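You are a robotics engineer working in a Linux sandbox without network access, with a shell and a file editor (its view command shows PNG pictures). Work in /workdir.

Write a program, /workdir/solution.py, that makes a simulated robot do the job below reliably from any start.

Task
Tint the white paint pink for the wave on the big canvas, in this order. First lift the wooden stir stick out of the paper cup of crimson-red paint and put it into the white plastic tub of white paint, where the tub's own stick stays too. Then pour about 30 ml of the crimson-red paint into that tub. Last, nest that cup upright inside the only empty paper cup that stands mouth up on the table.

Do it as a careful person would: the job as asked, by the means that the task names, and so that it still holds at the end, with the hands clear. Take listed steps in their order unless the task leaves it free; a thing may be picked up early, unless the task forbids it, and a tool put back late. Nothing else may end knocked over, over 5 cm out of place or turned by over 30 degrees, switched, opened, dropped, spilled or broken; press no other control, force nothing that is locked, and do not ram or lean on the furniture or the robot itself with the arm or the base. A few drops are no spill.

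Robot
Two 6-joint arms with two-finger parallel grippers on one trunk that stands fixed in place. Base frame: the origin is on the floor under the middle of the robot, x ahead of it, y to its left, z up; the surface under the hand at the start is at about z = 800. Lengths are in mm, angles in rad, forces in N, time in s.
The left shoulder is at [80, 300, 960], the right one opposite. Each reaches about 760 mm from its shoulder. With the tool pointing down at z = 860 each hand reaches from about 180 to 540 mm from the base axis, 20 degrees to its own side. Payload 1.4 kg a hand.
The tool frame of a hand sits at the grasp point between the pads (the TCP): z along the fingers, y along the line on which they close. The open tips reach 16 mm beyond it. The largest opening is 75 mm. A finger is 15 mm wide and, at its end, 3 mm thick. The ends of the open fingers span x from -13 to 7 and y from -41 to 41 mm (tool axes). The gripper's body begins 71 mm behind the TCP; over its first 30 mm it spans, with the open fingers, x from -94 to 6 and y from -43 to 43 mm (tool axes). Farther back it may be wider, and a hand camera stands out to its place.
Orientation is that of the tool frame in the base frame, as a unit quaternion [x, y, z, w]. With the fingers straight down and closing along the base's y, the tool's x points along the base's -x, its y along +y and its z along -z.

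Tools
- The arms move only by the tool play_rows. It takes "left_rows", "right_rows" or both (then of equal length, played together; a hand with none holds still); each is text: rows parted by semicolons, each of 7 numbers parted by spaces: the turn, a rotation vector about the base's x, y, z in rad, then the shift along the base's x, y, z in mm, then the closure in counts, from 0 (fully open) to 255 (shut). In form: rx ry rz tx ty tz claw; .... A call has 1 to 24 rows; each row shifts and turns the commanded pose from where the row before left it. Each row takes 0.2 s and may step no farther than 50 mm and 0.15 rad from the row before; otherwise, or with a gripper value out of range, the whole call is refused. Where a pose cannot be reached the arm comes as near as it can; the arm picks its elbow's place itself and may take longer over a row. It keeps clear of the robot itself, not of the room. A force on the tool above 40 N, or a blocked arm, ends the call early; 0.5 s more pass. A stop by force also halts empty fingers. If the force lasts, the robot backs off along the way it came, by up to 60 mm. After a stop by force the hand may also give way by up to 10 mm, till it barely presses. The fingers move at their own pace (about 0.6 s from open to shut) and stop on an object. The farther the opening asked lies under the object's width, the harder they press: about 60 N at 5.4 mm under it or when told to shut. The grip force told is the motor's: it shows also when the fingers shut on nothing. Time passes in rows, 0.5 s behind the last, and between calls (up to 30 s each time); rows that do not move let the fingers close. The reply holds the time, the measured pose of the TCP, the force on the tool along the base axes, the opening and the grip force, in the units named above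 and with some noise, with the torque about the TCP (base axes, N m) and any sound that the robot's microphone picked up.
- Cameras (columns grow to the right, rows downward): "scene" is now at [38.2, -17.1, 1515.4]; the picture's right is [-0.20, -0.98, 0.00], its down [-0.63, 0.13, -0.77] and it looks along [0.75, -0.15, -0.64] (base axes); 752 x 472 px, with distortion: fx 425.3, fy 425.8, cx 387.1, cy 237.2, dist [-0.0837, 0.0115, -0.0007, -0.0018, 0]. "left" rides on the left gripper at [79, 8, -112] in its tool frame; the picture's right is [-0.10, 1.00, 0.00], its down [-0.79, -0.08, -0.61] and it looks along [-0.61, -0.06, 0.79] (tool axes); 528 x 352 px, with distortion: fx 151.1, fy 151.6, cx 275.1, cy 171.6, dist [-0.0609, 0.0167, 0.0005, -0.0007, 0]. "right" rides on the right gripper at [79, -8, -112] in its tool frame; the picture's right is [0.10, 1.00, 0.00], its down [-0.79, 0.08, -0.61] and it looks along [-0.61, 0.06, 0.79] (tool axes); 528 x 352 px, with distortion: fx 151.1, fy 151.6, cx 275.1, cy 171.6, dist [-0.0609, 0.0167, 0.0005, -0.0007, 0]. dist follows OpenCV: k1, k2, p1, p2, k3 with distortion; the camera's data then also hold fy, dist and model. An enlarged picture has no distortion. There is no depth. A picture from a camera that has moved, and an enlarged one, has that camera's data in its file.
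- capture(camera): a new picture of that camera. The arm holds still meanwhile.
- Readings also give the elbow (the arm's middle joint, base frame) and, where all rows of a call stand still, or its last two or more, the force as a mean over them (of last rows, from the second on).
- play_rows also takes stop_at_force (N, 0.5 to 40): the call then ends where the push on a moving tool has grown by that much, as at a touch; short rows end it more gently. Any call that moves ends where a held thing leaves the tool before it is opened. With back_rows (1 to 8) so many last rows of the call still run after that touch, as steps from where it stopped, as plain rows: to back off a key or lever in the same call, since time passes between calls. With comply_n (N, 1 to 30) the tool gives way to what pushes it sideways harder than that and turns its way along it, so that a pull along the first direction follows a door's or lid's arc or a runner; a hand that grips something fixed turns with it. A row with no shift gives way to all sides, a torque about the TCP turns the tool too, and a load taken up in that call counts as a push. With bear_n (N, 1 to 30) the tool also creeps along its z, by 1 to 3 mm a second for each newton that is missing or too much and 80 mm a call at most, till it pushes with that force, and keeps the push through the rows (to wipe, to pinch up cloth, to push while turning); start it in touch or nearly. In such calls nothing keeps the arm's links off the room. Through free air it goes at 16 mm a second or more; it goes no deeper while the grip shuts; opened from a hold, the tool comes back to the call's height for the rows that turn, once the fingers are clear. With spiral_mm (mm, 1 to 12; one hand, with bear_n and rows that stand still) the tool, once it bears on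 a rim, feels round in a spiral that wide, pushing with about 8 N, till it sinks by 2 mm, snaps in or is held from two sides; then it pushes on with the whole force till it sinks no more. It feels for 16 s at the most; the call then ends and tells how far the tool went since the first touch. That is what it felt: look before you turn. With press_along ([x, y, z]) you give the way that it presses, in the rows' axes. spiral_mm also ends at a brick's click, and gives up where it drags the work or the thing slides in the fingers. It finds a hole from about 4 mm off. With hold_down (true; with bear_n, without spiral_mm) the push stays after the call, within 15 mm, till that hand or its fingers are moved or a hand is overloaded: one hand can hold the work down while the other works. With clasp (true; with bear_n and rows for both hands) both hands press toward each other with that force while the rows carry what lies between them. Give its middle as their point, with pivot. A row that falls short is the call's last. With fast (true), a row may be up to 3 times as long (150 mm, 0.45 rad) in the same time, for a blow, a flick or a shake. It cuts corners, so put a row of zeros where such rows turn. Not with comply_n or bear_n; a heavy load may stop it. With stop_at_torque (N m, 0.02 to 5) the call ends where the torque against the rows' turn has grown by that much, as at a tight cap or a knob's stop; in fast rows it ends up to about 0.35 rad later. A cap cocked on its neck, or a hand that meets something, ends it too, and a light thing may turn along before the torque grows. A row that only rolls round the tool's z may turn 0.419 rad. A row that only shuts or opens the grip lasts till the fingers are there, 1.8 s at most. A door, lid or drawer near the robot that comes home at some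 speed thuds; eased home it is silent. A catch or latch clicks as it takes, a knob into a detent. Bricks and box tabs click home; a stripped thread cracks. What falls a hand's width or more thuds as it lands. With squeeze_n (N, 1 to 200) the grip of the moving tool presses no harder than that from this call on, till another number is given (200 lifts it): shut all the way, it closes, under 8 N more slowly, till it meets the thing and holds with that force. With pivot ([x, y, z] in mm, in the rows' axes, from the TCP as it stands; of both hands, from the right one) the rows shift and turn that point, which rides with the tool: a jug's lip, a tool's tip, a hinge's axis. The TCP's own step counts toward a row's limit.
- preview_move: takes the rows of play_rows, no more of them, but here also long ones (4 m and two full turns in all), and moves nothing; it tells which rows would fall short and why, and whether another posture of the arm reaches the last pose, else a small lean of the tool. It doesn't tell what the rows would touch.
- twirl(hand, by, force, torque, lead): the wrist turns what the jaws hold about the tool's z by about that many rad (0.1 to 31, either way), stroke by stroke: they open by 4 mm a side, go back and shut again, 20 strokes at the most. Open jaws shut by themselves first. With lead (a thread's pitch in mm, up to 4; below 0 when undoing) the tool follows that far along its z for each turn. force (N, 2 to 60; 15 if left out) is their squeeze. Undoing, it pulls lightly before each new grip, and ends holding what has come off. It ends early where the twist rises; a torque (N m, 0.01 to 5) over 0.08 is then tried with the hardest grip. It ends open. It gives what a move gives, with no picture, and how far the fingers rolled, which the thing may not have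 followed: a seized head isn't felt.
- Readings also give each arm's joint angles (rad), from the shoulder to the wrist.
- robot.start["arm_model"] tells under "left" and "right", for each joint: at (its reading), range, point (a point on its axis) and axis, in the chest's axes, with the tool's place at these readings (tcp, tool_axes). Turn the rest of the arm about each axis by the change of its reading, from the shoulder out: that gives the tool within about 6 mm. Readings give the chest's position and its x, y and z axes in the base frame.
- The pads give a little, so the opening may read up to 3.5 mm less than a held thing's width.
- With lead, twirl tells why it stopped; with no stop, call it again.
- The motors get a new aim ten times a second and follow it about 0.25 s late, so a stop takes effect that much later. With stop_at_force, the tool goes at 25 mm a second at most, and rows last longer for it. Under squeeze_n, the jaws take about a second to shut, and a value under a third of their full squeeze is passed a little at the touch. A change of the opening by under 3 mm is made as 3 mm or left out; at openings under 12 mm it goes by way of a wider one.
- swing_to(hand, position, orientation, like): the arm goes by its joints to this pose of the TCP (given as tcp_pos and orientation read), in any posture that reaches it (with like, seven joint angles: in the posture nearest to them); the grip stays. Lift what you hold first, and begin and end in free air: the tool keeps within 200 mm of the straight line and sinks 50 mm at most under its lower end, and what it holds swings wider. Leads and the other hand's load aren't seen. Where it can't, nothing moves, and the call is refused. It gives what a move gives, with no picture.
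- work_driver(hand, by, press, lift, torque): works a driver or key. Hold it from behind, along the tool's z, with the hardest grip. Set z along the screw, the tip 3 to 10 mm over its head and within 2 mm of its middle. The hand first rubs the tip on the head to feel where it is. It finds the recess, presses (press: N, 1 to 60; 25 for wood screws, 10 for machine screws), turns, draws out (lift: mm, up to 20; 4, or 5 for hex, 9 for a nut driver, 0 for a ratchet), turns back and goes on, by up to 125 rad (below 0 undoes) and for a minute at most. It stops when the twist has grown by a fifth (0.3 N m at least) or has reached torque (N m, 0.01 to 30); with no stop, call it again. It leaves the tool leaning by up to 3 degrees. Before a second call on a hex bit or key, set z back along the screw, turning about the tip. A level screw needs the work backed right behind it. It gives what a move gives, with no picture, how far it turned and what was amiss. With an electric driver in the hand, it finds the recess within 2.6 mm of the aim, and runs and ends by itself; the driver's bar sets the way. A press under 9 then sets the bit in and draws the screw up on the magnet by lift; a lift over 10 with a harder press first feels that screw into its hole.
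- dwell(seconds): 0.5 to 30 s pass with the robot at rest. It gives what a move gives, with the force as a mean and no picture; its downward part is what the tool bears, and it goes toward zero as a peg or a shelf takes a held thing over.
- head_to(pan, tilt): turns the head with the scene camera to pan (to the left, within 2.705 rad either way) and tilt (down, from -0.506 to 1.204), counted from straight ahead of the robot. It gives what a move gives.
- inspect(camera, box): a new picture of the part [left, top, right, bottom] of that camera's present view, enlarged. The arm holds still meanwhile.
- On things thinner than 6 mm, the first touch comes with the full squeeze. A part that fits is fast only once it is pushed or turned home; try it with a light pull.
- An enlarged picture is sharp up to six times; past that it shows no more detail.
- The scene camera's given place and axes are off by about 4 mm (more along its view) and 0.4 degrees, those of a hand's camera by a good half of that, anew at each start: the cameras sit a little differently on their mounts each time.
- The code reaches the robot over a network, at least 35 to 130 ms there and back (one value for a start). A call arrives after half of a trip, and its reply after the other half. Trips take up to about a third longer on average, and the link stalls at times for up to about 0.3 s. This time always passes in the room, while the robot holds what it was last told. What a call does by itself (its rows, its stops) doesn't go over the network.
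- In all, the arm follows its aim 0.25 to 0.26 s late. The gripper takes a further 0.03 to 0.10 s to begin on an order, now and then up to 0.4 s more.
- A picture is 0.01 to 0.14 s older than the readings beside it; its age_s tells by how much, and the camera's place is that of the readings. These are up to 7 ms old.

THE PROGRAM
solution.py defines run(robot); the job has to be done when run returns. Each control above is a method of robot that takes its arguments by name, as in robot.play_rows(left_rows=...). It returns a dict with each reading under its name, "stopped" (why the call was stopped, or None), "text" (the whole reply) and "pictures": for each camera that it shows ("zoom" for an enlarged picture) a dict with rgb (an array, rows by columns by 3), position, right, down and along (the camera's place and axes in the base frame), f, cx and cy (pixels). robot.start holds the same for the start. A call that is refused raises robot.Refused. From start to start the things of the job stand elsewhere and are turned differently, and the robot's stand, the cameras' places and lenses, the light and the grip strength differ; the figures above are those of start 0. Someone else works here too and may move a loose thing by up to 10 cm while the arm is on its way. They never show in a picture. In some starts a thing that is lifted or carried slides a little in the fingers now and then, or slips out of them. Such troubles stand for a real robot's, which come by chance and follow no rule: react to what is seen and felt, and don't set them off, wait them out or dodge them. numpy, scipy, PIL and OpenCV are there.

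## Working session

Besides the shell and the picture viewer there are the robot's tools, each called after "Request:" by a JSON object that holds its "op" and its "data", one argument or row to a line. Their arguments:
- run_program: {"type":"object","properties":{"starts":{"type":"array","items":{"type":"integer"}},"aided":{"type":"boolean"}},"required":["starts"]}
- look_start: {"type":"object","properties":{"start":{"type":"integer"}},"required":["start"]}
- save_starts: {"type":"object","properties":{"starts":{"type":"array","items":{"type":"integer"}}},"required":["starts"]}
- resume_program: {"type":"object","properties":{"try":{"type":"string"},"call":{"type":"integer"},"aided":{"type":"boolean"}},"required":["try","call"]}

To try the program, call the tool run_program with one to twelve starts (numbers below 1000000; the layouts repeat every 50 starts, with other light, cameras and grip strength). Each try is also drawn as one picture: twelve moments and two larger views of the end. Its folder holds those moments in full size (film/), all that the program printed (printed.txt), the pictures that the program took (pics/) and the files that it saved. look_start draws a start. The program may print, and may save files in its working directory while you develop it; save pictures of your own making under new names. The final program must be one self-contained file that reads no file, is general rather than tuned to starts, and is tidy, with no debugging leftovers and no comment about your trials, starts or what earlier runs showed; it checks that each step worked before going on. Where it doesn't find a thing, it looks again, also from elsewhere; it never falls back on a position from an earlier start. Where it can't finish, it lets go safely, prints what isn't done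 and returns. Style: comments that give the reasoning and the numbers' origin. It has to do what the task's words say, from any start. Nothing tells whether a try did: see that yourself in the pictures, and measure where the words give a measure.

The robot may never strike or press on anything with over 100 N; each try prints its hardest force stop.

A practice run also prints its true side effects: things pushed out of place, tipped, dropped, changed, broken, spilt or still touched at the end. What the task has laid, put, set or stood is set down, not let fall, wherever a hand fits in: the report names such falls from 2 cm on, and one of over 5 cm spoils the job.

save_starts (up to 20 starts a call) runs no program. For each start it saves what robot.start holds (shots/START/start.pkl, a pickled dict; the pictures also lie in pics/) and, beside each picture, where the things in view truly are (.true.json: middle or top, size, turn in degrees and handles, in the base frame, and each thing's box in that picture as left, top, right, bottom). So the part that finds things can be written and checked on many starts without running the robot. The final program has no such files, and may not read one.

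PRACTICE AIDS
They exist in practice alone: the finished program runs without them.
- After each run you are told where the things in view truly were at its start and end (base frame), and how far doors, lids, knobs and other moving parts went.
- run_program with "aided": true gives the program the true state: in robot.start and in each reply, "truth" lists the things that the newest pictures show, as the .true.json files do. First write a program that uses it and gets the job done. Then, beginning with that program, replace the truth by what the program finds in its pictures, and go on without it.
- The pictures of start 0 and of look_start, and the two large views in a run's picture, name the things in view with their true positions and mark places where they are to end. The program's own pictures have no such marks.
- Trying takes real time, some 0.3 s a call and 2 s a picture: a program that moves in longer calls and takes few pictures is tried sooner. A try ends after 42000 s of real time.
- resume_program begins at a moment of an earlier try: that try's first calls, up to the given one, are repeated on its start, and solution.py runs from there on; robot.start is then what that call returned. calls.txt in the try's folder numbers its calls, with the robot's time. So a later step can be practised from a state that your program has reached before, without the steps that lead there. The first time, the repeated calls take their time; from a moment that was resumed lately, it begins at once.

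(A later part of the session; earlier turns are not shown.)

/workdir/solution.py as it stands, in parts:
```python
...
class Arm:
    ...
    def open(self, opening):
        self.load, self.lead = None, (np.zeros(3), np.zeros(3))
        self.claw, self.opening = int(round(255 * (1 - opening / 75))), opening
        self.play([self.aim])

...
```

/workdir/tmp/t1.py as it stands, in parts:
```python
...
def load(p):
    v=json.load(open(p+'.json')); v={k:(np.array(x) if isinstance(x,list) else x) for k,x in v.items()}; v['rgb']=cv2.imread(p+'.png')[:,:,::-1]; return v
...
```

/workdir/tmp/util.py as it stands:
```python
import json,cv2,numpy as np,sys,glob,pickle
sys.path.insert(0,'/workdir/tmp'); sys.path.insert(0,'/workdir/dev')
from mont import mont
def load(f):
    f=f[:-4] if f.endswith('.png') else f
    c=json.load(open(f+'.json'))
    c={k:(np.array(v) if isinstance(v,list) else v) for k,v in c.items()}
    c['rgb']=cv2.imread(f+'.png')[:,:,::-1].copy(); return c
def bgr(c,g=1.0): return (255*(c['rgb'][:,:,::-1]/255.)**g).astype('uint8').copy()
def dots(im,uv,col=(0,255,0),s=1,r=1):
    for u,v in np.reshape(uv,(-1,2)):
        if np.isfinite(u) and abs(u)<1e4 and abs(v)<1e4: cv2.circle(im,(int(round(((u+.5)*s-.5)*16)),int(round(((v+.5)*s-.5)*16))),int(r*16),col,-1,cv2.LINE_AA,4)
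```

```bash
cd /workdir; cat dev/b_vision.py
```

```text
# ---------------------------------------------------------------- seeing

LEAST_SHOWN = 0.3       # of an outline; a cup's rim alone is a third of it


def channel(view, name):
    """A colour measure of the picture, made once. Ratios don't depend on the light's strength."""
    if "planes" not in view:
        rgb = cv2.GaussianBlur(view["rgb"].astype(np.float32), (0, 0), 0.8)
        # Table, walls and cups are grey or white: what tint they show is the camera's cast.
        pixels = rgb[::4, ::4].reshape(-1, 3)
        grey = pixels[(np.ptp(pixels, axis=1) < 0.3 * pixels.max(1)) & (pixels.max(1) > 50)]
        cast = np.median(grey / grey.mean(1, keepdims=True), 0) if len(grey) > 200 else 1
        view["planes"] = (rgb / cast).transpose(2, 0, 1)
    if name not in view:
        r, g, b = view["planes"]
        total = r + g + b + 30
        view[name] = {"teal": lambda: (g + b - 2 * r) / total,
                      "red": lambda: 2 * (r - np.maximum(g, b)) / total,
                      "violet": lambda: (b - g) / total,
                      "pink": lambda: (r - g) / total,
                      "wood": lambda: (np.minimum(r, 1.35 * g) + np.minimum(g, r) - 2 * b) / total,
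                      "colour": lambda: np.ptp(view["planes"], axis=0) / total,
                      "red light": lambda: np.log(r + 10),
                      "green light": lambda: np.log(g + 10),
                      "light": lambda: np.log(total)}[name]()
    return view[name]


def sample(image, pixels):
    pixels = np.asarray(pixels)
    return map_coordinates(image, [pixels[..., 1], pixels[..., 0]], order=1, cval=np.nan)


def shows(view, points):
    """Which points lie in the picture, and behind none of the things that the view lists as screens."""
    pixels = project(view, points)
    shown = ((pixels >= 3) & (pixels < np.array(view["rgb"].shape[1::-1]) - 3)).all(-1)
    lines = view["position"] + np.linspace(0.1, 0.95, 25)[:, None, None] * (points - view["position"])
    for distance in view.get("screens", ()):
        shown &= distance(lines).min(0) > 0
    return shown


def ring(base, axis, radius, height, angles, toward):
    """Points on a round thing; angle 0 faces the point `toward`."""
    e1 = unit((toward - base) - axis * np.dot(toward - base, axis))
    radius, height, angles = (a[..., None] for a in np.broadcast_arrays(radius, height, angles))
    return base + height * axis + radius * (np.cos(angles) * e1 + np.sin(angles) * np.cross(axis, e1))


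def side_angle(base, axis, r0, flare, eye):
    """Where a cone's outline lies, counted round it from the side that faces the eye."""
    height = np.dot(eye - base, axis)
    away = np.linalg.norm(eye - base - height * axis)
    return np.arccos(np.clip((r0 + flare * height) / away, -0.95, 0.95))


def cup_radius(height):
    return CUP_R0 + CUP_FLARE * np.asarray(height)


def tub_radius(height):
    return TUB_R0 + TUB_FLARE * np.asarray(height)


def fit_edges(view, outline, guess, sigma, reaches):
    """Draws a model onto the picture's edges.

    outline(params) gives curves as (points, direction across the curve, channel, kind, least
    strength); kind is "fall" (the channel drops along that direction), "step" (it changes either
    way) or a bright ridge's half width in mm. Each pass looks `reach` mm to both sides of each
    curve and solves for the params, which sigma ties loosely to the guess. Returns them and the
    share of the model's points in view that lie on an edge; that is 0 if too few are in view.
    """
    guess, sigma = np.asarray(guess, float), np.asarray(sigma, float)
    params = guess.copy()
    for reach in reaches:
        curves = outline(params)
        found, normals, strong, scales = [], [], [], []
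        for points, across, name, kind, least in curves:
            pixels = project(view, points)
            scale = view["f"] / max(np.mean((points - view["position"]) @ view["along"]), 20.0)
            n = unit(np.gradient(pixels, axis=0)[:, ::-1] * [1, -1] + 1e-9)
            n *= np.sign(((project(view, points + across) - pixels) * n).sum(1, keepdims=True) + 1e-9)
            offsets = np.linspace(-1, 1, 61) * max(reach * scale, 1.5)

            def at(more):
                return sample(channel(view, name), pixels[:, None] + (offsets + more)[:, None] * n[:, None])

            if kind not in ("fall", "step"):
                half = max(kind * scale, 1.5)
                response = at(0) + 0.5 * (at(half / 3) + at(-half / 3)) - at(half) - at(-half)
                response = response / 2
            else:
                half = max(0.7 * scale, 1.2)
                response = at(-half) - at(half)
                response = np.abs(response) if kind == "step" else response
            response = np.nan_to_num(response)
            best = (response * (1 - 0.3 * np.linspace(-1, 1, 61) ** 2)).argmax(1)
            found.append(pixels + offsets[best][:, None] * n)
            normals.append(n)
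            strong.append((response[np.arange(len(best)), best] > least) & shows(view, points))
            scales.append(np.full(len(best), scale))
        found, normals, strong, scales = (np.concatenate(a) for a in (found, normals, strong, scales))

        def misses(q):
            pixels = project(view, np.concatenate([c[0] for c in outline(q)]))
            return ((pixels - found) * normals).sum(1) / scales

        slope = np.stack([(misses(params + d) - misses(params)) / d.sum()
                          for d in np.diag(np.minimum(sigma, 1.0) * 0.01)], 1)
        noise = np.maximum(reach / 6, 0.4 / scales)
        miss, step = misses(params), np.zeros(len(params))
        for widen in (6, 4, 2.5, 1.5, 1, 1):
            weight = strong / (1 + ((miss + slope @ step) / (noise * widen)) ** 2) ** 2 / noise ** 2
            step = np.linalg.solve(slope.T @ (slope * weight[:, None]) + np.diag(sigma ** -2.0),
                                   (guess - params) / sigma ** 2 - slope.T @ (weight * miss))
        params = params + step
    hits = strong & (np.abs(misses(params)) < np.maximum(0.7, 1.0 / scales))
    shown = shows(view, np.concatenate([c[0] for c in outline(params)]))
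    return params, hits[shown].mean() if shown.mean() > LEAST_SHOWN else 0.0


def fit_round(view, outline, base, axis, place, lean, reaches):
    """Fits a round thing's foot and axis, known to `place` mm and `lean` rad; also gives the share seen."""
    e1 = unit(np.cross(axis, view["position"] - base))
    e2, middle = np.cross(axis, e1), base + 40 * axis

    def pose(q):
        tilted = unit(axis + q[3] * e1 + q[4] * e2)
        return middle + q[:3] - 40 * tilted, tilted

    q, seen = fit_edges(view, lambda q: outline(view["position"], *pose(q)), np.zeros(5),
                        np.r_[np.broadcast_to(place, 3), lean, lean], reaches)
    return (*pose(q), seen)


def best_place(view, score, base, search):
    """The foot within `search` mm of base for which score(feet) is highest, the nearer the better."""
    look = unit(base + 40 * UP - view["position"])
    side = unit(np.cross(look, UP))
    steps = np.linspace(-search, search, 25)
    grid = np.stack(np.meshgrid(steps, steps, steps[::6] * 0.7), -1).reshape(-1, 3)
    feet = base + grid @ np.array([side, np.cross(look, side), look])
    scores = score(feet) - 0.1 * ((grid / search) ** 2).mean(1)
    return feet[scores.argmax()], scores.max()


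def cup_outline(eye, base, axis):
    low, high = CUP_BAND
    side = side_angle(base, axis, CUP_R0, CUP_FLARE, eye)
    arc, heights = np.linspace(-0.9, 0.9, 36) * side, np.linspace(low + 2, high - 2, 20)
    curves = [(ring(base, axis, cup_radius(h), h, arc, eye), way * axis, "teal", "fall", 0.07)
              for h, way in ((high, 1), (low, -1))]
    for angle in (side, -side):
        points = ring(base, axis, cup_radius(heights), heights, angle, eye)
        curves.append((points, unit(points - base - heights[:, None] * axis), "teal", "fall", 0.07))
    return curves


def cup_rim(eye, base, axis):
    points = ring(base, axis, *CUP_BEAD, np.linspace(0, 2 * np.pi, 60, endpoint=False), eye)
    return points, unit(points - base - CUP_BEAD[1] * axis), "light", 1.7, 0.03


def band_score(view, feet, axis=UP):
    """For each place of a cup's foot: how well a teal band between two white ones shows there."""
    middle, eye = feet.mean(0), view["position"]
    side = side_angle(middle, axis, CUP_R0, CUP_FLARE, eye)
    angles = np.linspace(-0.8, 0.8, 7) * side

    def teal(radius, heights, angles):
        offsets = ring(middle, axis, radius, heights, angles, eye).reshape(-1, 3) - middle
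        values = sample(channel(view, "teal"), project(view, feet[:, None] + offsets))
        return np.clip((np.nan_to_num(values, nan=0.17) - 0.1) / 0.14, 0, 1).mean(1)

    inner, outer = np.array([[20.0], [38.0], [56.0]]), np.array([[5.0], [11.0], [65.0], [70.0]])
    beside = teal(cup_radius(inner) + 5, inner, np.array([side, -side]))
    return teal(cup_radius(inner), inner, angles) - teal(cup_radius(outer), outer, angles) - 0.4 * beside


def standing_cup_outline(eye, base, axis):
    """Seen edge on, the rim shows no ridge and is left out."""
    from_above = bool(unit(eye - base - CUP_H * axis) @ axis > 0.12)
    return lambda *pose: cup_outline(*pose) + [cup_rim(*pose)] * from_above


def misplaced(eye, seen, seen_axis, base):
    """How far a camera is from where it is thought to be, if it sees so what stands upright at base."""
    return base + turn_onto(seen_axis, UP) @ (eye - seen) - eye


def fit_cup(view, base, search=25.0, lean=0.2):
    """The standing cup near base, seen by a camera that is up to `search` mm off.

    Where its band is partly hidden, a wide search runs to a neighbour's, so narrower ones are tried too.
    """
    eye = view["position"]
    guesses = [best_place(view, lambda feet: band_score(view, feet), base, part * search)[0] for part in (1.4, 0.7)]
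    fits = [fit_round(view, standing_cup_outline(eye, base, UP), guess, UP, 30.0, lean, (8, 6, 4, 3, 2, 1.5, 1.5))
            for guess in guesses + [base]]
    return max(((foot, axis, seen * (np.linalg.norm(misplaced(eye, foot, axis, base)) < search + 15))
                for foot, axis, seen in fits), key=lambda fit: fit[2])


def fit_held_cup(view, base, axis, closing, width):
    """The cup between the fingers, which flatten it to their width along the line of closing."""
    def outline(eye, base, axis):
        arc = np.linspace(-0.85, 0.85, 30) * side_angle(base, axis, CUP_R0, CUP_FLARE, eye)
        foot = ring(base, axis, CUP_R0, 0.0, arc, eye), -axis, "light", "step", 0.05
        y = unit(closing - axis * (closing @ axis))
        return [(points - np.outer((points - base) @ y, y) * max(1 - width / CUP_WIDTH, 0), *rest)
                for points, *rest in cup_outline(eye, base, axis) + [foot]]

    base = best_place(view, lambda feet: band_score(view, feet, axis), base, 15.0)[0]
    return fit_round(view, outline, base, axis, 15.0, 0.3, (10, 8, 6, 4, 3, 2, 1.5, 1.5))


def tub_outline(eye, base, axis):
    rim = ring(base, axis, *TUB_BEAD, np.linspace(0, 2 * np.pi, 80, endpoint=False), eye)
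    side, heights = side_angle(base, axis, TUB_R0, TUB_FLARE, eye), np.linspace(10, 68, 20)
    foot = ring(base, axis, tub_radius(1.0), 2.0, np.linspace(-0.85, 0.85, 30) * side, eye)
    curves = [(rim, unit(rim - base - TUB_BEAD[1] * axis), "light", 3.2, 0.03), (foot, -axis, "light", "fall", 0.04)]
    for angle in (side, -side):
        points = ring(base, axis, tub_radius(heights), heights, angle, eye)
        curves.append((points, unit(points - base - heights[:, None] * axis), "light", "fall", 0.04))
    return curves


def tub_score(view, feet):
    """For each place of the tub's foot: how well its bright rim and body show there."""
    middle, scores = feet.mean(0), []
    for points, across, _, kind, _ in tub_outline(view["position"], middle, UP):
        def light(by):
            return sample(channel(view, "light"), project(view, feet[:, None] + (points + by * across - middle)[::2]))

        contrast = light(-4) - light(4) if kind == "fall" else light(0) - np.maximum(light(-6), light(6))
        scores.append(np.clip(np.nan_to_num(contrast) / 0.15, -0.3, 1).mean(1))
    return np.average(scores, 0, weights=[3, 1, 1, 1])


def fit_tub(view, base, search=25.0, lean=0.2):
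    base = best_place(view, lambda feet: tub_score(view, feet), base, search)[0]
    return fit_round(view, tub_outline, base, UP, 30.0, lean, (8, 6, 4, 3, 2, 1.5, 1.5))


def far_wall(view, name, base, radius, heights, spread, axis=UP):
    """A channel's values (height, angle) on the inside of the wall that faces the camera."""
    heights, angles = np.asarray(heights, float)[:, None], np.pi + np.linspace(-spread, spread, 61)
    points = ring(base, axis, radius(heights) - 0.5, heights, angles, view["position"])
    return sample(channel(view, name), project(view, points))


def cup_level(view, base):
    """The height at which the red paint meets the far wall: the sharpest rise of green.

    The stain above it fades slowly, and the median along the wall passes over glints and sticks.
    """
    heights = np.arange(20, 72, 0.1)
    green = np.nanmedian(far_wall(view, "green light", base, cup_radius, heights, 0.55), 1)
    return heights[(gaussian_filter1d(green, 4, order=1) - gaussian_filter1d(green, 25, order=1)).argmax()]


def tub_level(view, base):
    """The paint's height in the tub: where pink ends or, while it is white, the dark crease at its edge."""
    heights = np.arange(50, 80, 0.1)
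    pink, light = (np.nanmedian(far_wall(view, name, base, tub_radius, heights, 0.9), 1) for name in ("pink", "light"))
    if pink[:50].mean() - pink[-50:].mean() > 0.015:
        return heights[gaussian_filter1d(pink, 8, order=1).argmin()]
    return heights[gaussian_filter1d(light, 12, order=2).argmax()]


def crease(view, base, axis, near):
    """The height of that crease, near an earlier one, or None. In red light the tint doesn't shift it."""
    heights = near + np.arange(-5, 6, 0.1)
    red = np.nanmedian(far_wall(view, "red light", base, tub_radius, heights, 0.6, axis), 1)
    darkness = gaussian_filter1d(red, 12, order=2)[30:-30]
    return heights[30 + darkness.argmax()] if darkness.max() > 3e-4 else None       # it measures 5 to 9e-4


def content(view, base):
    """What a standing cup holds: "red", "empty" or "other", from its far wall as deep as the near rim lets it show."""
    def wall(name, heights):
        return np.nanmedian(far_wall(view, name, base, cup_radius, heights, 0.35))

    sight = view["position"] - base - CUP_H * UP
    deep = max(CUP_H + 5 - 2 * CUP_BEAD[0] * 0.9 * sight[2] / np.hypot(*sight[:2]), 29) + np.array([0, 3, 6])
    if max(wall("red", [height]) for height in range(20, 36, 3)) > 0.45:
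        return "red"
    clean = wall("colour", deep) < 0.08 and wall("light", deep) > wall("light", [66, 69, 72]) - 0.6
    return "empty" if clean else "other"


def inner_cup(view, base):
    """The foot of a second cup that is seated upright in the one at base, or None."""
    inner, axis, seen = fit_round(view, lambda *pose: [cup_rim(*pose), cup_outline(*pose)[0]],
                                  base + NESTED * UP, UP, 3.0, 0.05, (6, 4, 3, 2, 1.5))
    seated = np.linalg.norm(inner - base - NESTED * UP) < 8 and axis @ UP > np.cos(rad(8))
    return inner if seen > 0.7 and seated else None


def stick_ends(base, lean, rest):
    """Foot and top of a stick that rests across a pot, leaning toward the azimuth `lean`."""
    out, height, slope, _ = rest
    foot = base + out * heading(lean) + height * UP
    return foot, foot + STICK_L * (heading(lean) * np.cos(slope) + UP * np.sin(slope))


def stick_leans(view, base, rest):
    """The azimuths, the clearest first, toward which a stick's bare top stands out of a pot."""
    leans = rad(np.arange(0, 360, 2.0))
    foot, top = stick_ends(base, leans, rest)
    along, sight = unit(top - foot), unit(view["position"] - top)
    aside = unit(np.cross(along, sight))

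    def wood(down, by):
        points = top[:, None] - np.multiply.outer(down, along).transpose(1, 0, 2) + by * aside[:, None]
        return np.nan_to_num(sample(channel(view, "wood"), project(view, points)))

    down = np.linspace(4, rest[3], 12)
    near = np.max([wood(down, by) for by in (-1.5, 0, 1.5)], 0)
    # Both halves of the bare part have to show, or it is a stick that stands behind the pot.
    score = (near - np.maximum(wood(down, -12), wood(down, 12)).clip(0)).reshape(-1, 2, 6).mean(2).min(1)
    score -= 0.5 * wood(np.array([-6.0, -10.0]), 0).clip(0).mean(1)
    # A stick that points at the camera is a mere patch. Wood measures 0.33, a paint-lit wall 0.1.
    head_on = (along * sight).sum(1) > np.cos(rad(16))
    score = gaussian_filter1d(np.maximum(score, (near.clip(0).mean(1) - 0.1) * head_on), 2, mode="wrap")
    peaks = np.flatnonzero((score == maximum_filter1d(score, 17, mode="wrap")) & (score > 0.07))
    return list(leans[peaks[np.argsort(-score[peaks])]])


def wood_area(view, base):
    """The square mm of bare wood that show over the tub's mouth."""
    steps = np.arange(-80, 81.0)
    grid = np.stack(np.meshgrid(steps, steps, [TUB_H]), -1).reshape(-1, 3)
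    wood = sample(channel(view, "wood"), project(view, base + grid[np.hypot(grid[:, 0], grid[:, 1]) < 80]))
    return np.sum(np.nan_to_num(wood) > 0.15)


def fit_stick(view, foot, top, edge, bare, place, lean):
    """A stick seen from its face; `bare` mm of it show from the top down, and its red foot if all.

    Returns its foot, its top and the share of its outline that was seen.
    """
    along = unit(top - foot)
    face = np.cross(along, edge)

    def ends(q):
        up = unit(along + q[3] * edge + q[4] * face)
        return top + q[:3] - STICK_L * up, top + q[:3]

    def outline(q):
        low, high = ends(q)
        up, arc = unit(high - low), np.linspace(-1.0, 1.0, 12)[:, None]
        parts = [(high, up, np.linspace(8, min(bare, 85), 24), "wood")]
        parts += [(low, -up, np.linspace(8, 32, 12), "red")] * (bare >= STICK_L)
        curves = []
        for end, out, lengths, name in parts:
            curves += [(end - lengths[:, None] * out + way * STICK_W / 2 * edge, way * edge, name, "fall", 0.05)
                       for way in (1, -1)]
            round_end = end + 5.5 * (np.cos(arc) - 1) * out + STICK_W / 2 * np.sin(arc) * edge
            curves.append((round_end, out, name, "fall", 0.05))
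        return curves

    q, seen = fit_edges(view, outline, np.zeros(5), np.r_[np.full(3, place), lean, lean], (14, 10, 7, 5, 3, 2, 1.5))
    return (*ends(q), seen)


def finger_shift(view, hand):
    """How far the open fingers appear from their place, in tool axes, and the share seen of them."""
    t = np.linspace(0, 1, 20)[:, None]

    def outline(q):
        return [(hand[0] + (q + (a + t * np.subtract(b, a)) * [1, way, 1]) @ hand[1].T,
                 way * inward * hand[1][:, 1], "light", "fall", 0.2)
                for a, b, inward in FINGER_EDGES for way in (1, -1)]

    return fit_edges(view, outline, np.zeros(3), [2, 2, 2], (5, 4, 3, 2, 1.5))


def top_view(view, name, z):
    """A channel of the picture laid flat on the level z, as a map of the table."""
    return sample(channel(view, name), project(view, MAP + z * UP))


def cup_guesses(view):
    """Feet of possible cups: each teal patch of the picture, tried as a cup's band."""
    stats, middles = cv2.connectedComponentsWithStats((channel(view, "teal") > 0.17).astype(np.uint8))[2:]
    found = []
    for (_, _, wide, high, area), middle in zip(stats[1:], middles[1:]):
        if area < 25 or max(wide, high) > 90:
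            continue
        near = on_level(view, middle, TABLE + 38)
        foot = near + 24 * heading(bearing(near - view["position"])) - 38 * UP
        if 200 < foot[0] < 1100 and abs(foot[1]) < 700:
            steps = np.arange(-36, 37, 4.0)
            feet = foot + np.stack(np.meshgrid(steps, steps, [0.0]), -1).reshape(-1, 3)
            scores = band_score(view, feet)
            found.append((scores.max(), feet[scores.argmax()]))
    guesses = []
    for score, foot in sorted(found, key=lambda f: -f[0]):
        if score > 0.35 and all(np.linalg.norm(foot - other) > 50 for other in guesses):
            guesses.append(foot)
    return guesses


def tub_guess(view):
    """The foot under the best bright ring of the tub's size at the height of its rim."""
    light = np.nan_to_num(top_view(view, "light", TABLE + TUB_BEAD[1])).astype(np.float32)
    score = 0
    for way in heading(np.linspace(0, 2 * np.pi, 32, endpoint=False)):
        inner, rim, outer = (cv2.warpAffine(light, np.c_[np.eye(2), -r * way[1::-1]], light.shape[::-1])
                             for r in (TUB_BEAD[0] + np.array([-6.5, 0, 6.5])) / MAP_STEP)
        score = score + np.clip(rim - np.maximum(inner, outer), -0.05, 0.12)
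    return MAP.reshape(-1, 3)[score.argmax()] + TABLE * UP


def find_canvas(view):
    """Middle and azimuth of the rectangle with the best edges round the most violet on a pale ground."""
    light = cv2.GaussianBlur(top_view(view, "light", CANVAS_TOP).astype(np.float32), (0, 0), 1.5)
    edges = np.clip(np.nan_to_num(np.hypot(*np.gradient(light))) / 0.03, 0, 1)[::2, ::2]
    violet = np.nan_to_num(top_view(view, "violet", CANVAS_TOP)) > 0.08
    dark = np.nan_to_num(light - np.nanpercentile(light, 90)) < -0.75
    face = np.where(violet, 2, -1 * dark).astype(np.float32)[::2, ::2]
    offsets, best = MAP[:262:2, :262:2] - MAP[130, 130], []
    for azimuth in rad(np.arange(-90, 90, 2)):
        aside = to_rectangle(offsets, 0, azimuth, CANVAS_SIZE)
        score = sum(cv2.filter2D(image, -1, mask / mask.sum(), borderType=cv2.BORDER_CONSTANT)
                    for image, mask in ((edges, np.abs(aside) < 6), (face, aside < 0)))
        best.append((score.max(), MAP[::2, ::2].reshape(-1, 3)[score.argmax()], azimuth))
    return max(best, key=lambda b: b[0])[1:]


def clutter_map(view, near):
    """For each cell of the map, the way in mm to the nearest one that is not bare table top.

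    Tools, hoses and the floor are less than half as bright as the top round the point `near`.
    """
    light = top_view(view, "light", (TABLE + CLUTTER_TOP) / 2 - 6)
    table = np.nanpercentile(light[np.linalg.norm((MAP - near)[..., :2], axis=-1) < 200], 60)
    bare = np.nan_to_num(light - table, nan=-1) > -0.75
    return cv2.distanceTransform(bare.astype(np.uint8), cv2.DIST_L2, 5) * MAP_STEP


def enlarge(robot, camera, view, point, radius):
    """A new, enlarged picture of the ball round a point; view tells where that camera is."""
    look = unit(point - view["position"])
    rim = project(view, ring(point, look, radius, 0.0, np.linspace(0, 2 * np.pi, 12), point + view["down"]))
    size = np.array(view["rgb"].shape[1::-1])
    low, high = np.clip(rim.min(0), 0, size - 24), np.clip(rim.max(0), 24, size)
    box = [int(v) for v in (*np.minimum(low, high - 24), *np.maximum(high, low + 24))]
    return dict(robot.inspect(camera=camera, box=box)["pictures"]["zoom"])
```

View /workdir/runs/053_start77/film.png

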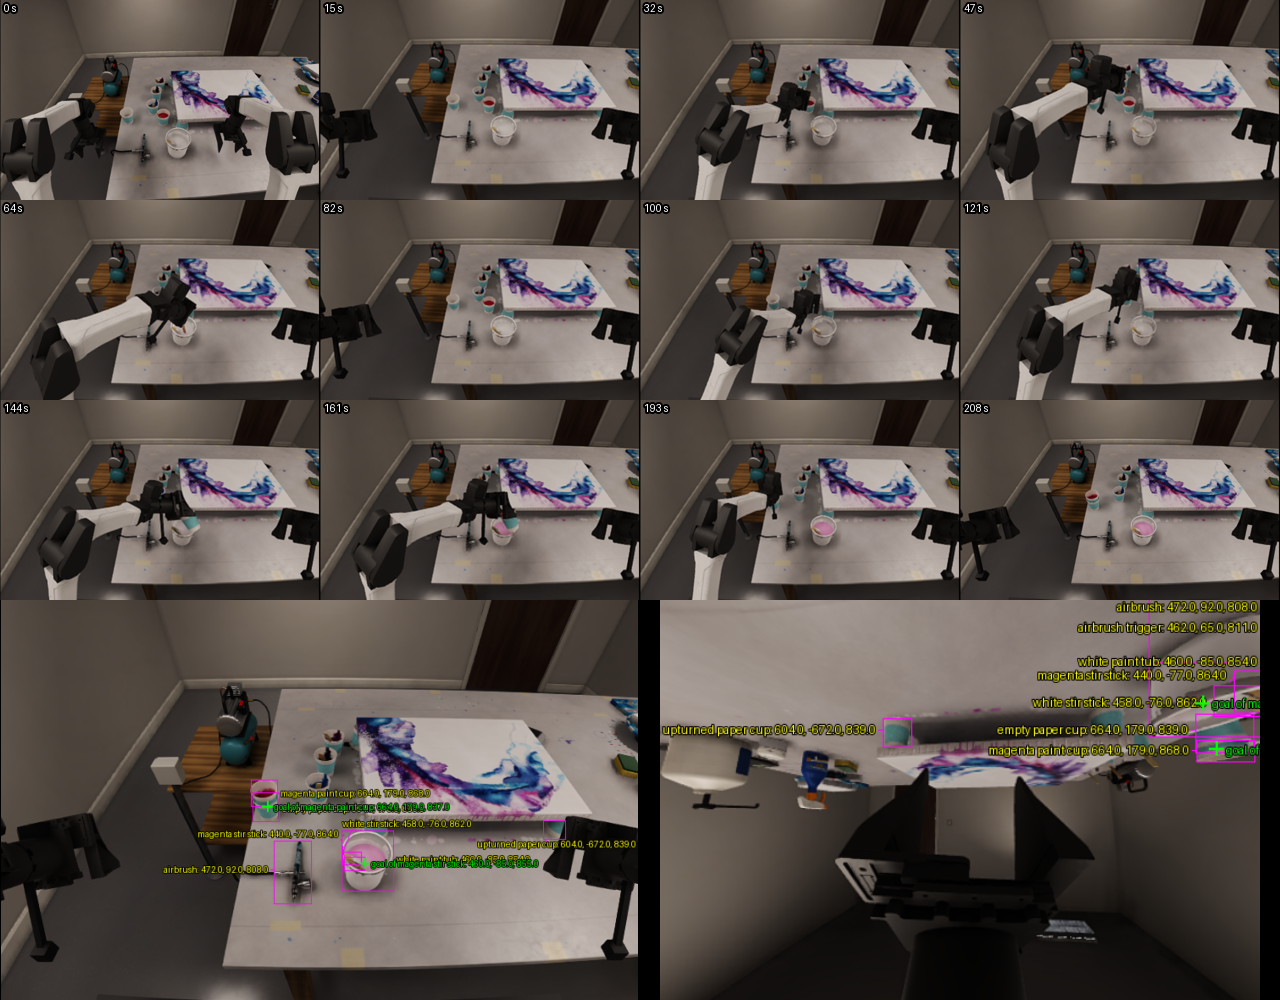

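Request:
{"op": "run_program", "data": {
  "starts": [40,41,42,43,44,45,46,47,48,49]
}}

```text
start 40: the program ran to its end; ended at 159 s after 120 calls; force stops 0; side effects: none; picture: runs/054_start40/film.png
truly, at the start (base frame, mm): magenta stir stick middle [725.0, -62.0, 867.0], turned 148.0 degrees; white paint tub middle [560.0, -135.0, 854.0], turned 90.0 degrees; magenta paint cup middle [743.0, -73.0, 839.0], turned 90.0 degrees; empty paper cup middle [721.0, 62.0, 839.0], turned -99.0 degrees; white stir stick middle [557.0, -126.0, 861.0], turned 109.0 degrees; airbrush middle [572.0, 42.0, 808.0], turned 179.0 degrees; upturned paper cup middle [704.0, -178.0, 839.0], turned -50.0 degrees
truly, at the end (base frame, mm): magenta stir stick middle [546.0, -130.0, 862.0], turned 112.0 degrees; white paint tub middle [559.0, -135.0, 854.0], turned 90.0 degrees; magenta paint cup middle [741.0, -76.0, 839.0], turned 95.0 degrees; empty paper cup middle [721.0, 62.0, 839.0], turned -99.0 degrees; white stir stick middle [558.0, -126.0, 862.0], turned 109.0 degrees
truly, parts that move: airbrush trigger slides from 0 (shut) to 3 (open) mm: -0 at the start, -0 to -0 on the way, -0 at the end
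Setback: the right arm fell short
Setback: no arm has a clear way
Setback: no arm has a clear way
Setback: no arm has a clear way
Setback: no arm has a clear way
Not done: the paint is not poured; the cup is not nested

start 41: the program ran to its end; ended at 207 s after 166 calls; force stops 0; side effects: none; picture: runs/054_start41/film.png
truly, at the start (base frame, mm): magenta stir stick middle [675.0, -62.0, 867.0], turned 148.0 degrees; white paint tub middle [510.0, -135.0, 854.0], turned 90.0 degrees; magenta paint cup middle [693.0, -73.0, 839.0], turned 90.0 degrees; empty paper cup middle [724.0, 105.0, 839.0], turned 61.0 degrees; white stir stick middle [507.0, -126.0, 861.0], turned 109.0 degrees; upturned paper cup middle [654.0, -178.0, 839.0], turned -50.0 degrees; airbrush middle [522.0, 42.0, 808.0], turned 179.0 degrees; airbrush trigger middle [512.0, 15.0, 811.0], slid to -0.0 (shut 0.0, open 3.0)
truly, at the end (base frame, mm): magenta stir stick middle [494.0, -130.0, 863.0], turned 109.0 degrees; white paint tub middle [510.0, -135.0, 854.0], turned 90.0 degrees; magenta paint cup middle [724.0, 107.0, 868.0], turned 91.0 degrees; empty paper cup middle [724.0, 107.0, 839.0], turned 60.0 degrees; white stir stick middle [508.0, -126.0, 861.0], turned 109.0 degrees
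truly, parts that move: airbrush trigger slides from 0 (shut) to 3 (open) mm: -0 at the start, -0 to -0 on the way, -0 at the end
Done: about 30 ml poured.

start 42: the program ran to its end; ended at 214 s after 165 calls; force stops 0; side effects: none; picture: runs/054_start42/film.png
truly, at the start (base frame, mm): magenta stir stick middle [675.0, -62.0, 867.0], turned 148.0 degrees; white paint tub middle [510.0, -135.0, 854.0], turned 90.0 degrees; magenta paint cup middle [693.0, -73.0, 839.0], turned 90.0 degrees; empty paper cup middle [786.0, 99.0, 839.0], turned 6.0 degrees; white stir stick middle [507.0, -126.0, 861.0], turned 109.0 degrees; upturned paper cup middle [654.0, -178.0, 839.0], turned -50.0 degrees; airbrush middle [522.0, 42.0, 808.0], turned 179.0 degrees; airbrush trigger middle [512.0, 15.0, 811.0], slid to -0.0 (shut 0.0, open 3.0)
truly, at the end (base frame, mm): magenta stir stick middle [489.0, -127.0, 864.0], turned 102.0 degrees; white paint tub middle [510.0, -135.0, 854.0], turned 90.0 degrees; magenta paint cup middle [784.0, 101.0, 870.0], turned 98.0 degrees; empty paper cup middle [784.0, 101.0, 839.0], turned 6.0 degrees; white stir stick middle [508.0, -126.0, 862.0], turned 108.0 degrees
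truly, parts that move: airbrush trigger slides from 0 (shut) to 3 (open) mm: -0 at the start, -0 to -0 on the way, -0 at the end
Done: about 31 ml poured.

start 43: the program ran to its end; ended at 193 s after 165 calls; force stops 0; side effects: none; picture: runs/054_start43/film.png
truly, at the start (base frame, mm): magenta stir stick middle [625.0, -12.0, 867.0], turned 148.0 degrees; white paint tub middle [460.0, -85.0, 854.0], turned 90.0 degrees; magenta paint cup middle [643.0, -23.0, 839.0], turned 90.0 degrees; empty paper cup middle [651.0, 138.0, 839.0], turned 19.0 degrees; white stir stick middle [457.0, -76.0, 861.0], turned 109.0 degrees; airbrush middle [472.0, 92.0, 808.0], turned 179.0 degrees; airbrush trigger middle [462.0, 65.0, 811.0], slid to -0.0 (shut 0.0, open 3.0); upturned paper cup middle [604.0, -128.0, 839.0], turned -50.0 degrees; blue stir stick middle [708.0, 32.0, 867.0], turned -173.0 degrees; large wet canvas middle [800.0, -400.0, 893.0], turned 90.0 degrees; upturned paper cup middle [604.0, -672.0, 839.0], turned -50.0 degrees; blue paint cup middle [729.0, 34.0, 839.0], turned 90.0 degrees
truly, at the end (base frame, mm): magenta stir stick middle [442.0, -78.0, 863.0], turned 107.0 degrees; white paint tub middle [460.0, -85.0, 854.0], turned 90.0 degrees; magenta paint cup middle [654.0, 142.0, 870.0], turned 93.0 degrees; empty paper cup middle [654.0, 142.0, 839.0], turned 6.0 degrees; white stir stick middle [458.0, -76.0, 861.0], turned 108.0 degrees; upturned paper cup middle [604.0, -672.0, 839.0], turned -50.0 degrees; airbrush middle [472.0, 92.0, 808.0], turned 179.0 degrees
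truly, parts that move: airbrush trigger slides from 0 (shut) to 3 (open) mm: -0 at the start, -0 to -0 on the way, -0 at the end
Done: about 30 ml poured.

start 44: the program ran to its end; ended at 205 s after 162 calls; force stops 0; side effects: none; picture: runs/054_start44/film.png
truly, at the start (base frame, mm): magenta stir stick middle [675.0, -62.0, 867.0], turned 148.0 degrees; white paint tub middle [510.0, -135.0, 854.0], turned 90.0 degrees; magenta paint cup middle [693.0, -73.0, 839.0], turned 90.0 degrees; empty paper cup middle [748.0, 139.0, 839.0], turned 151.0 degrees; white stir stick middle [507.0, -126.0, 861.0], turned 109.0 degrees; upturned paper cup middle [654.0, -178.0, 839.0], turned -50.0 degrees; airbrush middle [522.0, 42.0, 808.0], turned 179.0 degrees; airbrush trigger middle [512.0, 15.0, 811.0], slid to -0.0 (shut 0.0, open 3.0)
truly, at the end (base frame, mm): magenta stir stick middle [496.0, -130.0, 862.0], turned 112.0 degrees; white paint tub middle [510.0, -135.0, 854.0], turned 90.0 degrees; magenta paint cup middle [747.0, 141.0, 869.0], turned 106.0 degrees; empty paper cup middle [747.0, 141.0, 839.0], turned 148.0 degrees; white stir stick middle [508.0, -126.0, 862.0], turned 109.0 degrees
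truly, parts that move: airbrush trigger slides from 0 (shut) to 3 (open) mm: -0 at the start, -0 to -0 on the way, -0 at the end
Done: about 33 ml poured.

start 45: the program ran to its end; ended at 208 s after 169 calls; force stops 0; side effects: none; picture: runs/054_start45/film.png
truly, at the start (base frame, mm): magenta stir stick middle [675.0, -62.0, 867.0], turned 148.0 degrees; white paint tub middle [510.0, -135.0, 854.0], turned 90.0 degrees; magenta paint cup middle [693.0, -73.0, 839.0], turned 90.0 degrees; empty paper cup middle [706.0, 142.0, 839.0], turned -130.0 degrees; white stir stick middle [507.0, -126.0, 861.0], turned 109.0 degrees; upturned paper cup middle [654.0, -178.0, 839.0], turned -50.0 degrees; airbrush middle [522.0, 42.0, 808.0], turned 179.0 degrees; airbrush trigger middle [512.0, 15.0, 811.0], slid to -0.0 (shut 0.0, open 3.0)
truly, at the end (base frame, mm): magenta stir stick middle [496.0, -130.0, 862.0], turned 112.0 degrees; white paint tub middle [510.0, -135.0, 854.0], turned 90.0 degrees; magenta paint cup middle [707.0, 141.0, 868.0], turned 120.0 degrees; empty paper cup middle [707.0, 141.0, 839.0], turned -132.0 degrees; white stir stick middle [509.0, -126.0, 862.0], turned 110.0 degrees; upturned paper cup middle [654.0, -178.0, 839.0], turned -50.0 degrees
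truly, parts that move: airbrush trigger slides from 0 (shut) to 3 (open) mm: -0 at the start, -0 to -0 on the way, -0 at the end
Done: about 33 ml poured.

start 46: the program ran to its end; ended at 190 s after 166 calls; force stops 0; side effects: none; picture: runs/054_start46/film.png
truly, at the start (base frame, mm): magenta stir stick middle [625.0, -112.0, 867.0], turned 148.0 degrees; white paint tub middle [460.0, -185.0, 854.0], turned 90.0 degrees; magenta paint cup middle [643.0, -123.0, 839.0], turned 90.0 degrees; empty paper cup middle [632.0, 29.0, 839.0], turned 54.0 degrees; white stir stick middle [457.0, -176.0, 861.0], turned 109.0 degrees; upturned paper cup middle [604.0, -228.0, 839.0], turned -50.0 degrees; airbrush trigger middle [462.0, -35.0, 811.0], slid to -0.0 (shut 0.0, open 3.0); airbrush middle [472.0, -8.0, 808.0], turned 179.0 degrees; blue stir stick middle [708.0, -68.0, 867.0], turned -173.0 degrees; blue paint cup middle [729.0, -66.0, 839.0], turned 90.0 degrees; large wet canvas middle [800.0, -500.0, 893.0], turned 90.0 degrees
truly, at the end (base frame, mm): magenta stir stick middle [461.0, -173.0, 868.0], turned 141.0 degrees; white paint tub middle [460.0, -185.0, 854.0], turned 90.0 degrees; magenta paint cup middle [631.0, 30.0, 868.0], turned 134.0 degrees; empty paper cup middle [631.0, 30.0, 839.0], turned 53.0 degrees; white stir stick middle [456.0, -177.0, 861.0], turned 108.0 degrees; upturned paper cup middle [604.0, -228.0, 839.0], turned -50.0 degrees
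truly, parts that move: airbrush trigger slides from 0 (shut) to 3 (open) mm: -0 at the start, -0 to -0 on the way, -0 at the end
Done: about 33 ml poured.

start 47: the program ran to its end; ended at 203 s after 170 calls; force stops 0; side effects: none; picture: runs/054_start47/film.png
truly, at the start (base frame, mm): magenta stir stick middle [675.0, -12.0, 867.0], turned 148.0 degrees; white paint tub middle [510.0, -85.0, 854.0], turned 90.0 degrees; magenta paint cup middle [693.0, -23.0, 839.0], turned 90.0 degrees; empty paper cup middle [727.0, 146.0, 839.0], turned 130.0 degrees; airbrush middle [522.0, 92.0, 808.0], turned 179.0 degrees; white stir stick middle [507.0, -76.0, 861.0], turned 109.0 degrees; airbrush trigger middle [512.0, 65.0, 811.0], slid to -0.0 (shut 0.0, open 3.0); upturned paper cup middle [654.0, -128.0, 839.0], turned -50.0 degrees; blue stir stick middle [758.0, 32.0, 867.0], turned -173.0 degrees; upturned paper cup middle [654.0, -672.0, 839.0], turned -50.0 degrees
truly, at the end (base frame, mm): magenta stir stick middle [489.0, -77.0, 864.0], turned 103.0 degrees; white paint tub middle [510.0, -85.0, 854.0], turned 90.0 degrees; magenta paint cup middle [741.0, 145.0, 868.0], turned 86.0 degrees; empty paper cup middle [741.0, 145.0, 839.0], turned 132.0 degrees; white stir stick middle [508.0, -76.0, 862.0], turned 108.0 degrees; airbrush middle [522.0, 92.0, 808.0], turned 179.0 degrees
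truly, parts that move: airbrush trigger slides from 0 (shut) to 3 (open) mm: -0 at the start, -0 to -0 on the way, -0 at the end
Done: about 29 ml poured.

start 48: the program ran to its end; ended at 227 s after 167 calls; force stops 0; side effects: none; picture: runs/054_start48/film.png
truly, at the start (base frame, mm): magenta stir stick middle [675.0, -62.0, 867.0], turned 148.0 degrees; white paint tub middle [510.0, -135.0, 854.0], turned 90.0 degrees; magenta paint cup middle [693.0, -73.0, 839.0], turned 90.0 degrees; empty paper cup middle [678.0, 116.0, 839.0], turned -7.0 degrees; white stir stick middle [507.0, -126.0, 861.0], turned 109.0 degrees; upturned paper cup middle [654.0, -178.0, 839.0], turned -50.0 degrees; airbrush middle [522.0, 42.0, 808.0], turned 179.0 degrees; airbrush trigger middle [512.0, 15.0, 811.0], slid to -0.0 (shut 0.0, open 3.0)
truly, at the end (base frame, mm): magenta stir stick middle [496.0, -131.0, 863.0], turned 111.0 degrees; white paint tub middle [510.0, -135.0, 854.0], turned 90.0 degrees; magenta paint cup middle [680.0, 117.0, 868.0], turned 125.0 degrees; empty paper cup middle [680.0, 117.0, 839.0], turned -6.0 degrees; white stir stick middle [510.0, -125.0, 861.0], turned 111.0 degrees
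truly, parts that move: airbrush trigger slides from 0 (shut) to 3 (open) mm: -0 at the start, -0 to -0 on the way, -0 at the end
Done: about 31 ml poured.

start 49: the program ran to its end; ended at 242 s after 183 calls; force stops 0; side effects: none; picture: runs/054_start49/film.png
truly, at the start (base frame, mm): magenta stir stick middle [675.0, -112.0, 867.0], turned 148.0 degrees; white paint tub middle [510.0, -185.0, 854.0], turned 90.0 degrees; magenta paint cup middle [693.0, -123.0, 839.0], turned 90.0 degrees; empty paper cup middle [710.0, 92.0, 839.0], turned 160.0 degrees; white stir stick middle [507.0, -176.0, 861.0], turned 109.0 degrees; upturned paper cup middle [654.0, -228.0, 839.0], turned -50.0 degrees; airbrush middle [522.0, -8.0, 808.0], turned 179.0 degrees; blue stir stick middle [758.0, -68.0, 867.0], turned -173.0 degrees
truly, at the end (base frame, mm): magenta stir stick middle [496.0, -181.0, 863.0], turned 111.0 degrees; white paint tub middle [510.0, -185.0, 854.0], turned 90.0 degrees; magenta paint cup middle [709.0, 90.0, 869.0], turned 129.0 degrees; empty paper cup middle [709.0, 90.0, 839.0], turned 158.0 degrees; white stir stick middle [510.0, -175.0, 861.0], turned 111.0 degrees; upturned paper cup middle [654.0, -228.0, 839.0], turned -50.0 degrees
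truly, parts that move: airbrush trigger slides from 0 (shut) to 3 (open) mm: -0 at the start, -0 to -0 on the way, -0 at the end
Done: about 32 ml poured.
```

```bash
cd /workdir; cp solution.py sol_v54_clean.py; cat runs/054_start40/calls.txt | awk '{printf "%s %s %s | ", $1,$2,$4} END{print ""}'; ls runs/054_start40/pics | wc -l; cat tmp/v.py; head -5 runs/054_start40/joints.txt; python3 - <<'E'
import json,glob
for s in range(50):
    f=glob.glob(f'shots/{s}/pics/*scene.true.json')
    if not f: continue
    t={x['name']:x for x in json.load(open(f[0]))['things']}
    r=t['magenta paint cup']['centre']; e=t['empty paper cup']['centre']
    if r[0]>720: print(s,r,e)
E
```

```text
1 1.4 play_rows | 2 4.0 play_rows | 3 4.1 inspect | 4 5.5 play_rows | 5 8.1 play_rows | 6 8.2 inspect | 7 9.3 head_to | 8 9.4 capture | 9 10.3 inspect | 10 10.7 inspect | 11 11.0 inspect | 12 11.3 inspect | 13 11.8 inspect | 14 13.1 play_rows | 15 17.4 play_rows | 16 17.4 inspect | 17 19.4 dwell | 18 19.5 inspect | 19 22.8 play_rows | 20 24.6 dwell | 21 24.6 inspect | 22 25.0 inspect | 23 27.2 play_rows | 24 29.0 dwell | 25 29.0 inspect | 26 29.3 inspect | 27 31.1 play_rows | 28 32.9 dwell | 29 33.0 inspect | 30 33.3 inspect | 31 34.5 play_rows | 32 35.5 play_rows | 33 38.6 play_rows | 34 39.4 play_rows | 35 42.6 play_rows | 36 42.7 inspect | 37 46.4 play_rows | 38 49.6 play_rows | 39 52.8 play_rows | 40 52.9 inspect | 41 54.8 dwell | 42 54.9 inspect | 43 55.1 inspect | 44 60.2 play_rows | 45 61.4 play_rows | 46 63.2 play_rows | 47 65.0 dwell | 48 65.1 inspect | 49 68.0 play_rows | 50 69.0 play_rows | 51 71.2 play_rows | 52 76.2 play_rows | 53 76.3 capture | 54 76.5 inspect | 55 77.0 inspect | 56 77.4 inspect | 57 77.8 inspect | 58 78.3 inspect | 59 81.1 play_rows | 60 85.2 play_rows | 61 85.2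 inspect | 62 87.3 dwell | 63 87.4 inspect | 64 92.0 play_rows | 65 94.4 play_rows | 66 96.2 dwell | 67 96.3 inspect | 68 98.3 play_rows | 69 100.1 dwell | 70 100.2 inspect | 71 103.3 play_rows | 72 105.1 dwell | 73 105.2 inspect | 74 110.5 play_rows | 75 113.5 play_rows | 76 116.8 play_rows | 77 117.6 play_rows | 78 118.4 play_rows | 79 123.4 play_rows | 80 126.2 play_rows | 81 129.8 play_rows | 82 133.4 play_rows | 83 133.5 capture | 84 133.6 inspect | 85 134.2 inspect | 86 134.7 inspect | 87 135.1 inspect | 88 135.7 inspect | 89 138.9 play_rows | 90 139.7 play_rows | 91 139.8 capture | 92 139.9 inspect | 93 140.4 inspect | 94 140.7 inspect | 95 141.3 inspect | 96 141.8 inspect | 97 145.0 play_rows | 98 145.8 play_rows | 99 145.9 capture | 100 146.0 inspect | 101 146.5 inspect | 102 146.8 inspect | 103 147.3 inspect | 104 147.7 inspect | 105 150.7 play_rows | 106 151.5 play_rows | 107 151.6 capture | 108 151.7 inspect | 109 152.1 inspect | 110 152.5 inspect | 111 152.9 inspect | 112 153.5 inspect | 113 156.1 play_rows | 114 156.9 play_rows | 115 157.2 capture | 116 157.3 inspect | 117 157.8 inspect | 118 158.2 inspect | 119 158.6 inspect | 120 159.0 inspect | 
130
from util import *
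import os
if os.path.exists('tmp/m.png'): os.remove('tmp/m.png')
def rd(a):
    r,s=(a.split(':')+['*'])[:2]; return glob.glob('runs/%03d_start%s'%(int(r),s))[0]
run=rd(sys.argv[1]); cols=int(sys.argv[2]); sc=float(sys.argv[3]); ims=[]; names=[]
args=sys.argv[4:]
if args and args[0][0]=='c':   # pictures taken by calls a-b
    a,b=map(int,args[0][1:].split('-')); calls=[l.split() for l in open(run+'/calls.txt')]
    pc=[int(c[0]) for c in calls if c[-1] in('inspect','capture')]; fs=[f for f in sorted(glob.glob(run+'/pics/*.png')) if '/000_' not in f]
    items=[(f,'c%d'%c) for c,f in zip(pc,fs) if a<=c<=b]
else:
    items=[]
    for n in args:
        if '/' in n: r,n=n.split('/'); run=rd(r)
        items.append((glob.glob(f'{run}/pics/{int(n):03d}_*.png')[0],n))
for f,n in items:
    im=cv2.imread(f)
    if im.shape[1]==528: im=im[::-1,::-1].copy()
    im=(255*(im/255.)**0.8).astype('uint8')
    ims.append(cv2.resize(im,(int(528*sc),int(528*sc*im.shape[0]/im.shape[1])),interpolation=cv2.INTER_AREA if sc<=1 else cv2.INTER_CUBIC)); names.append(n+' '+f.split('/')[-1][:3])
mont(ims,'tmp/m.png',cols,1,names)
20 [743.0, -73.0, 839.0] [770.0, 107.0, 839.0]
33 [743.0, -73.0, 839.0] [737.0, 63.0, 839.0]head: cannot open 'runs/054_start40/joints.txt' for reading: No such file or directory
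```

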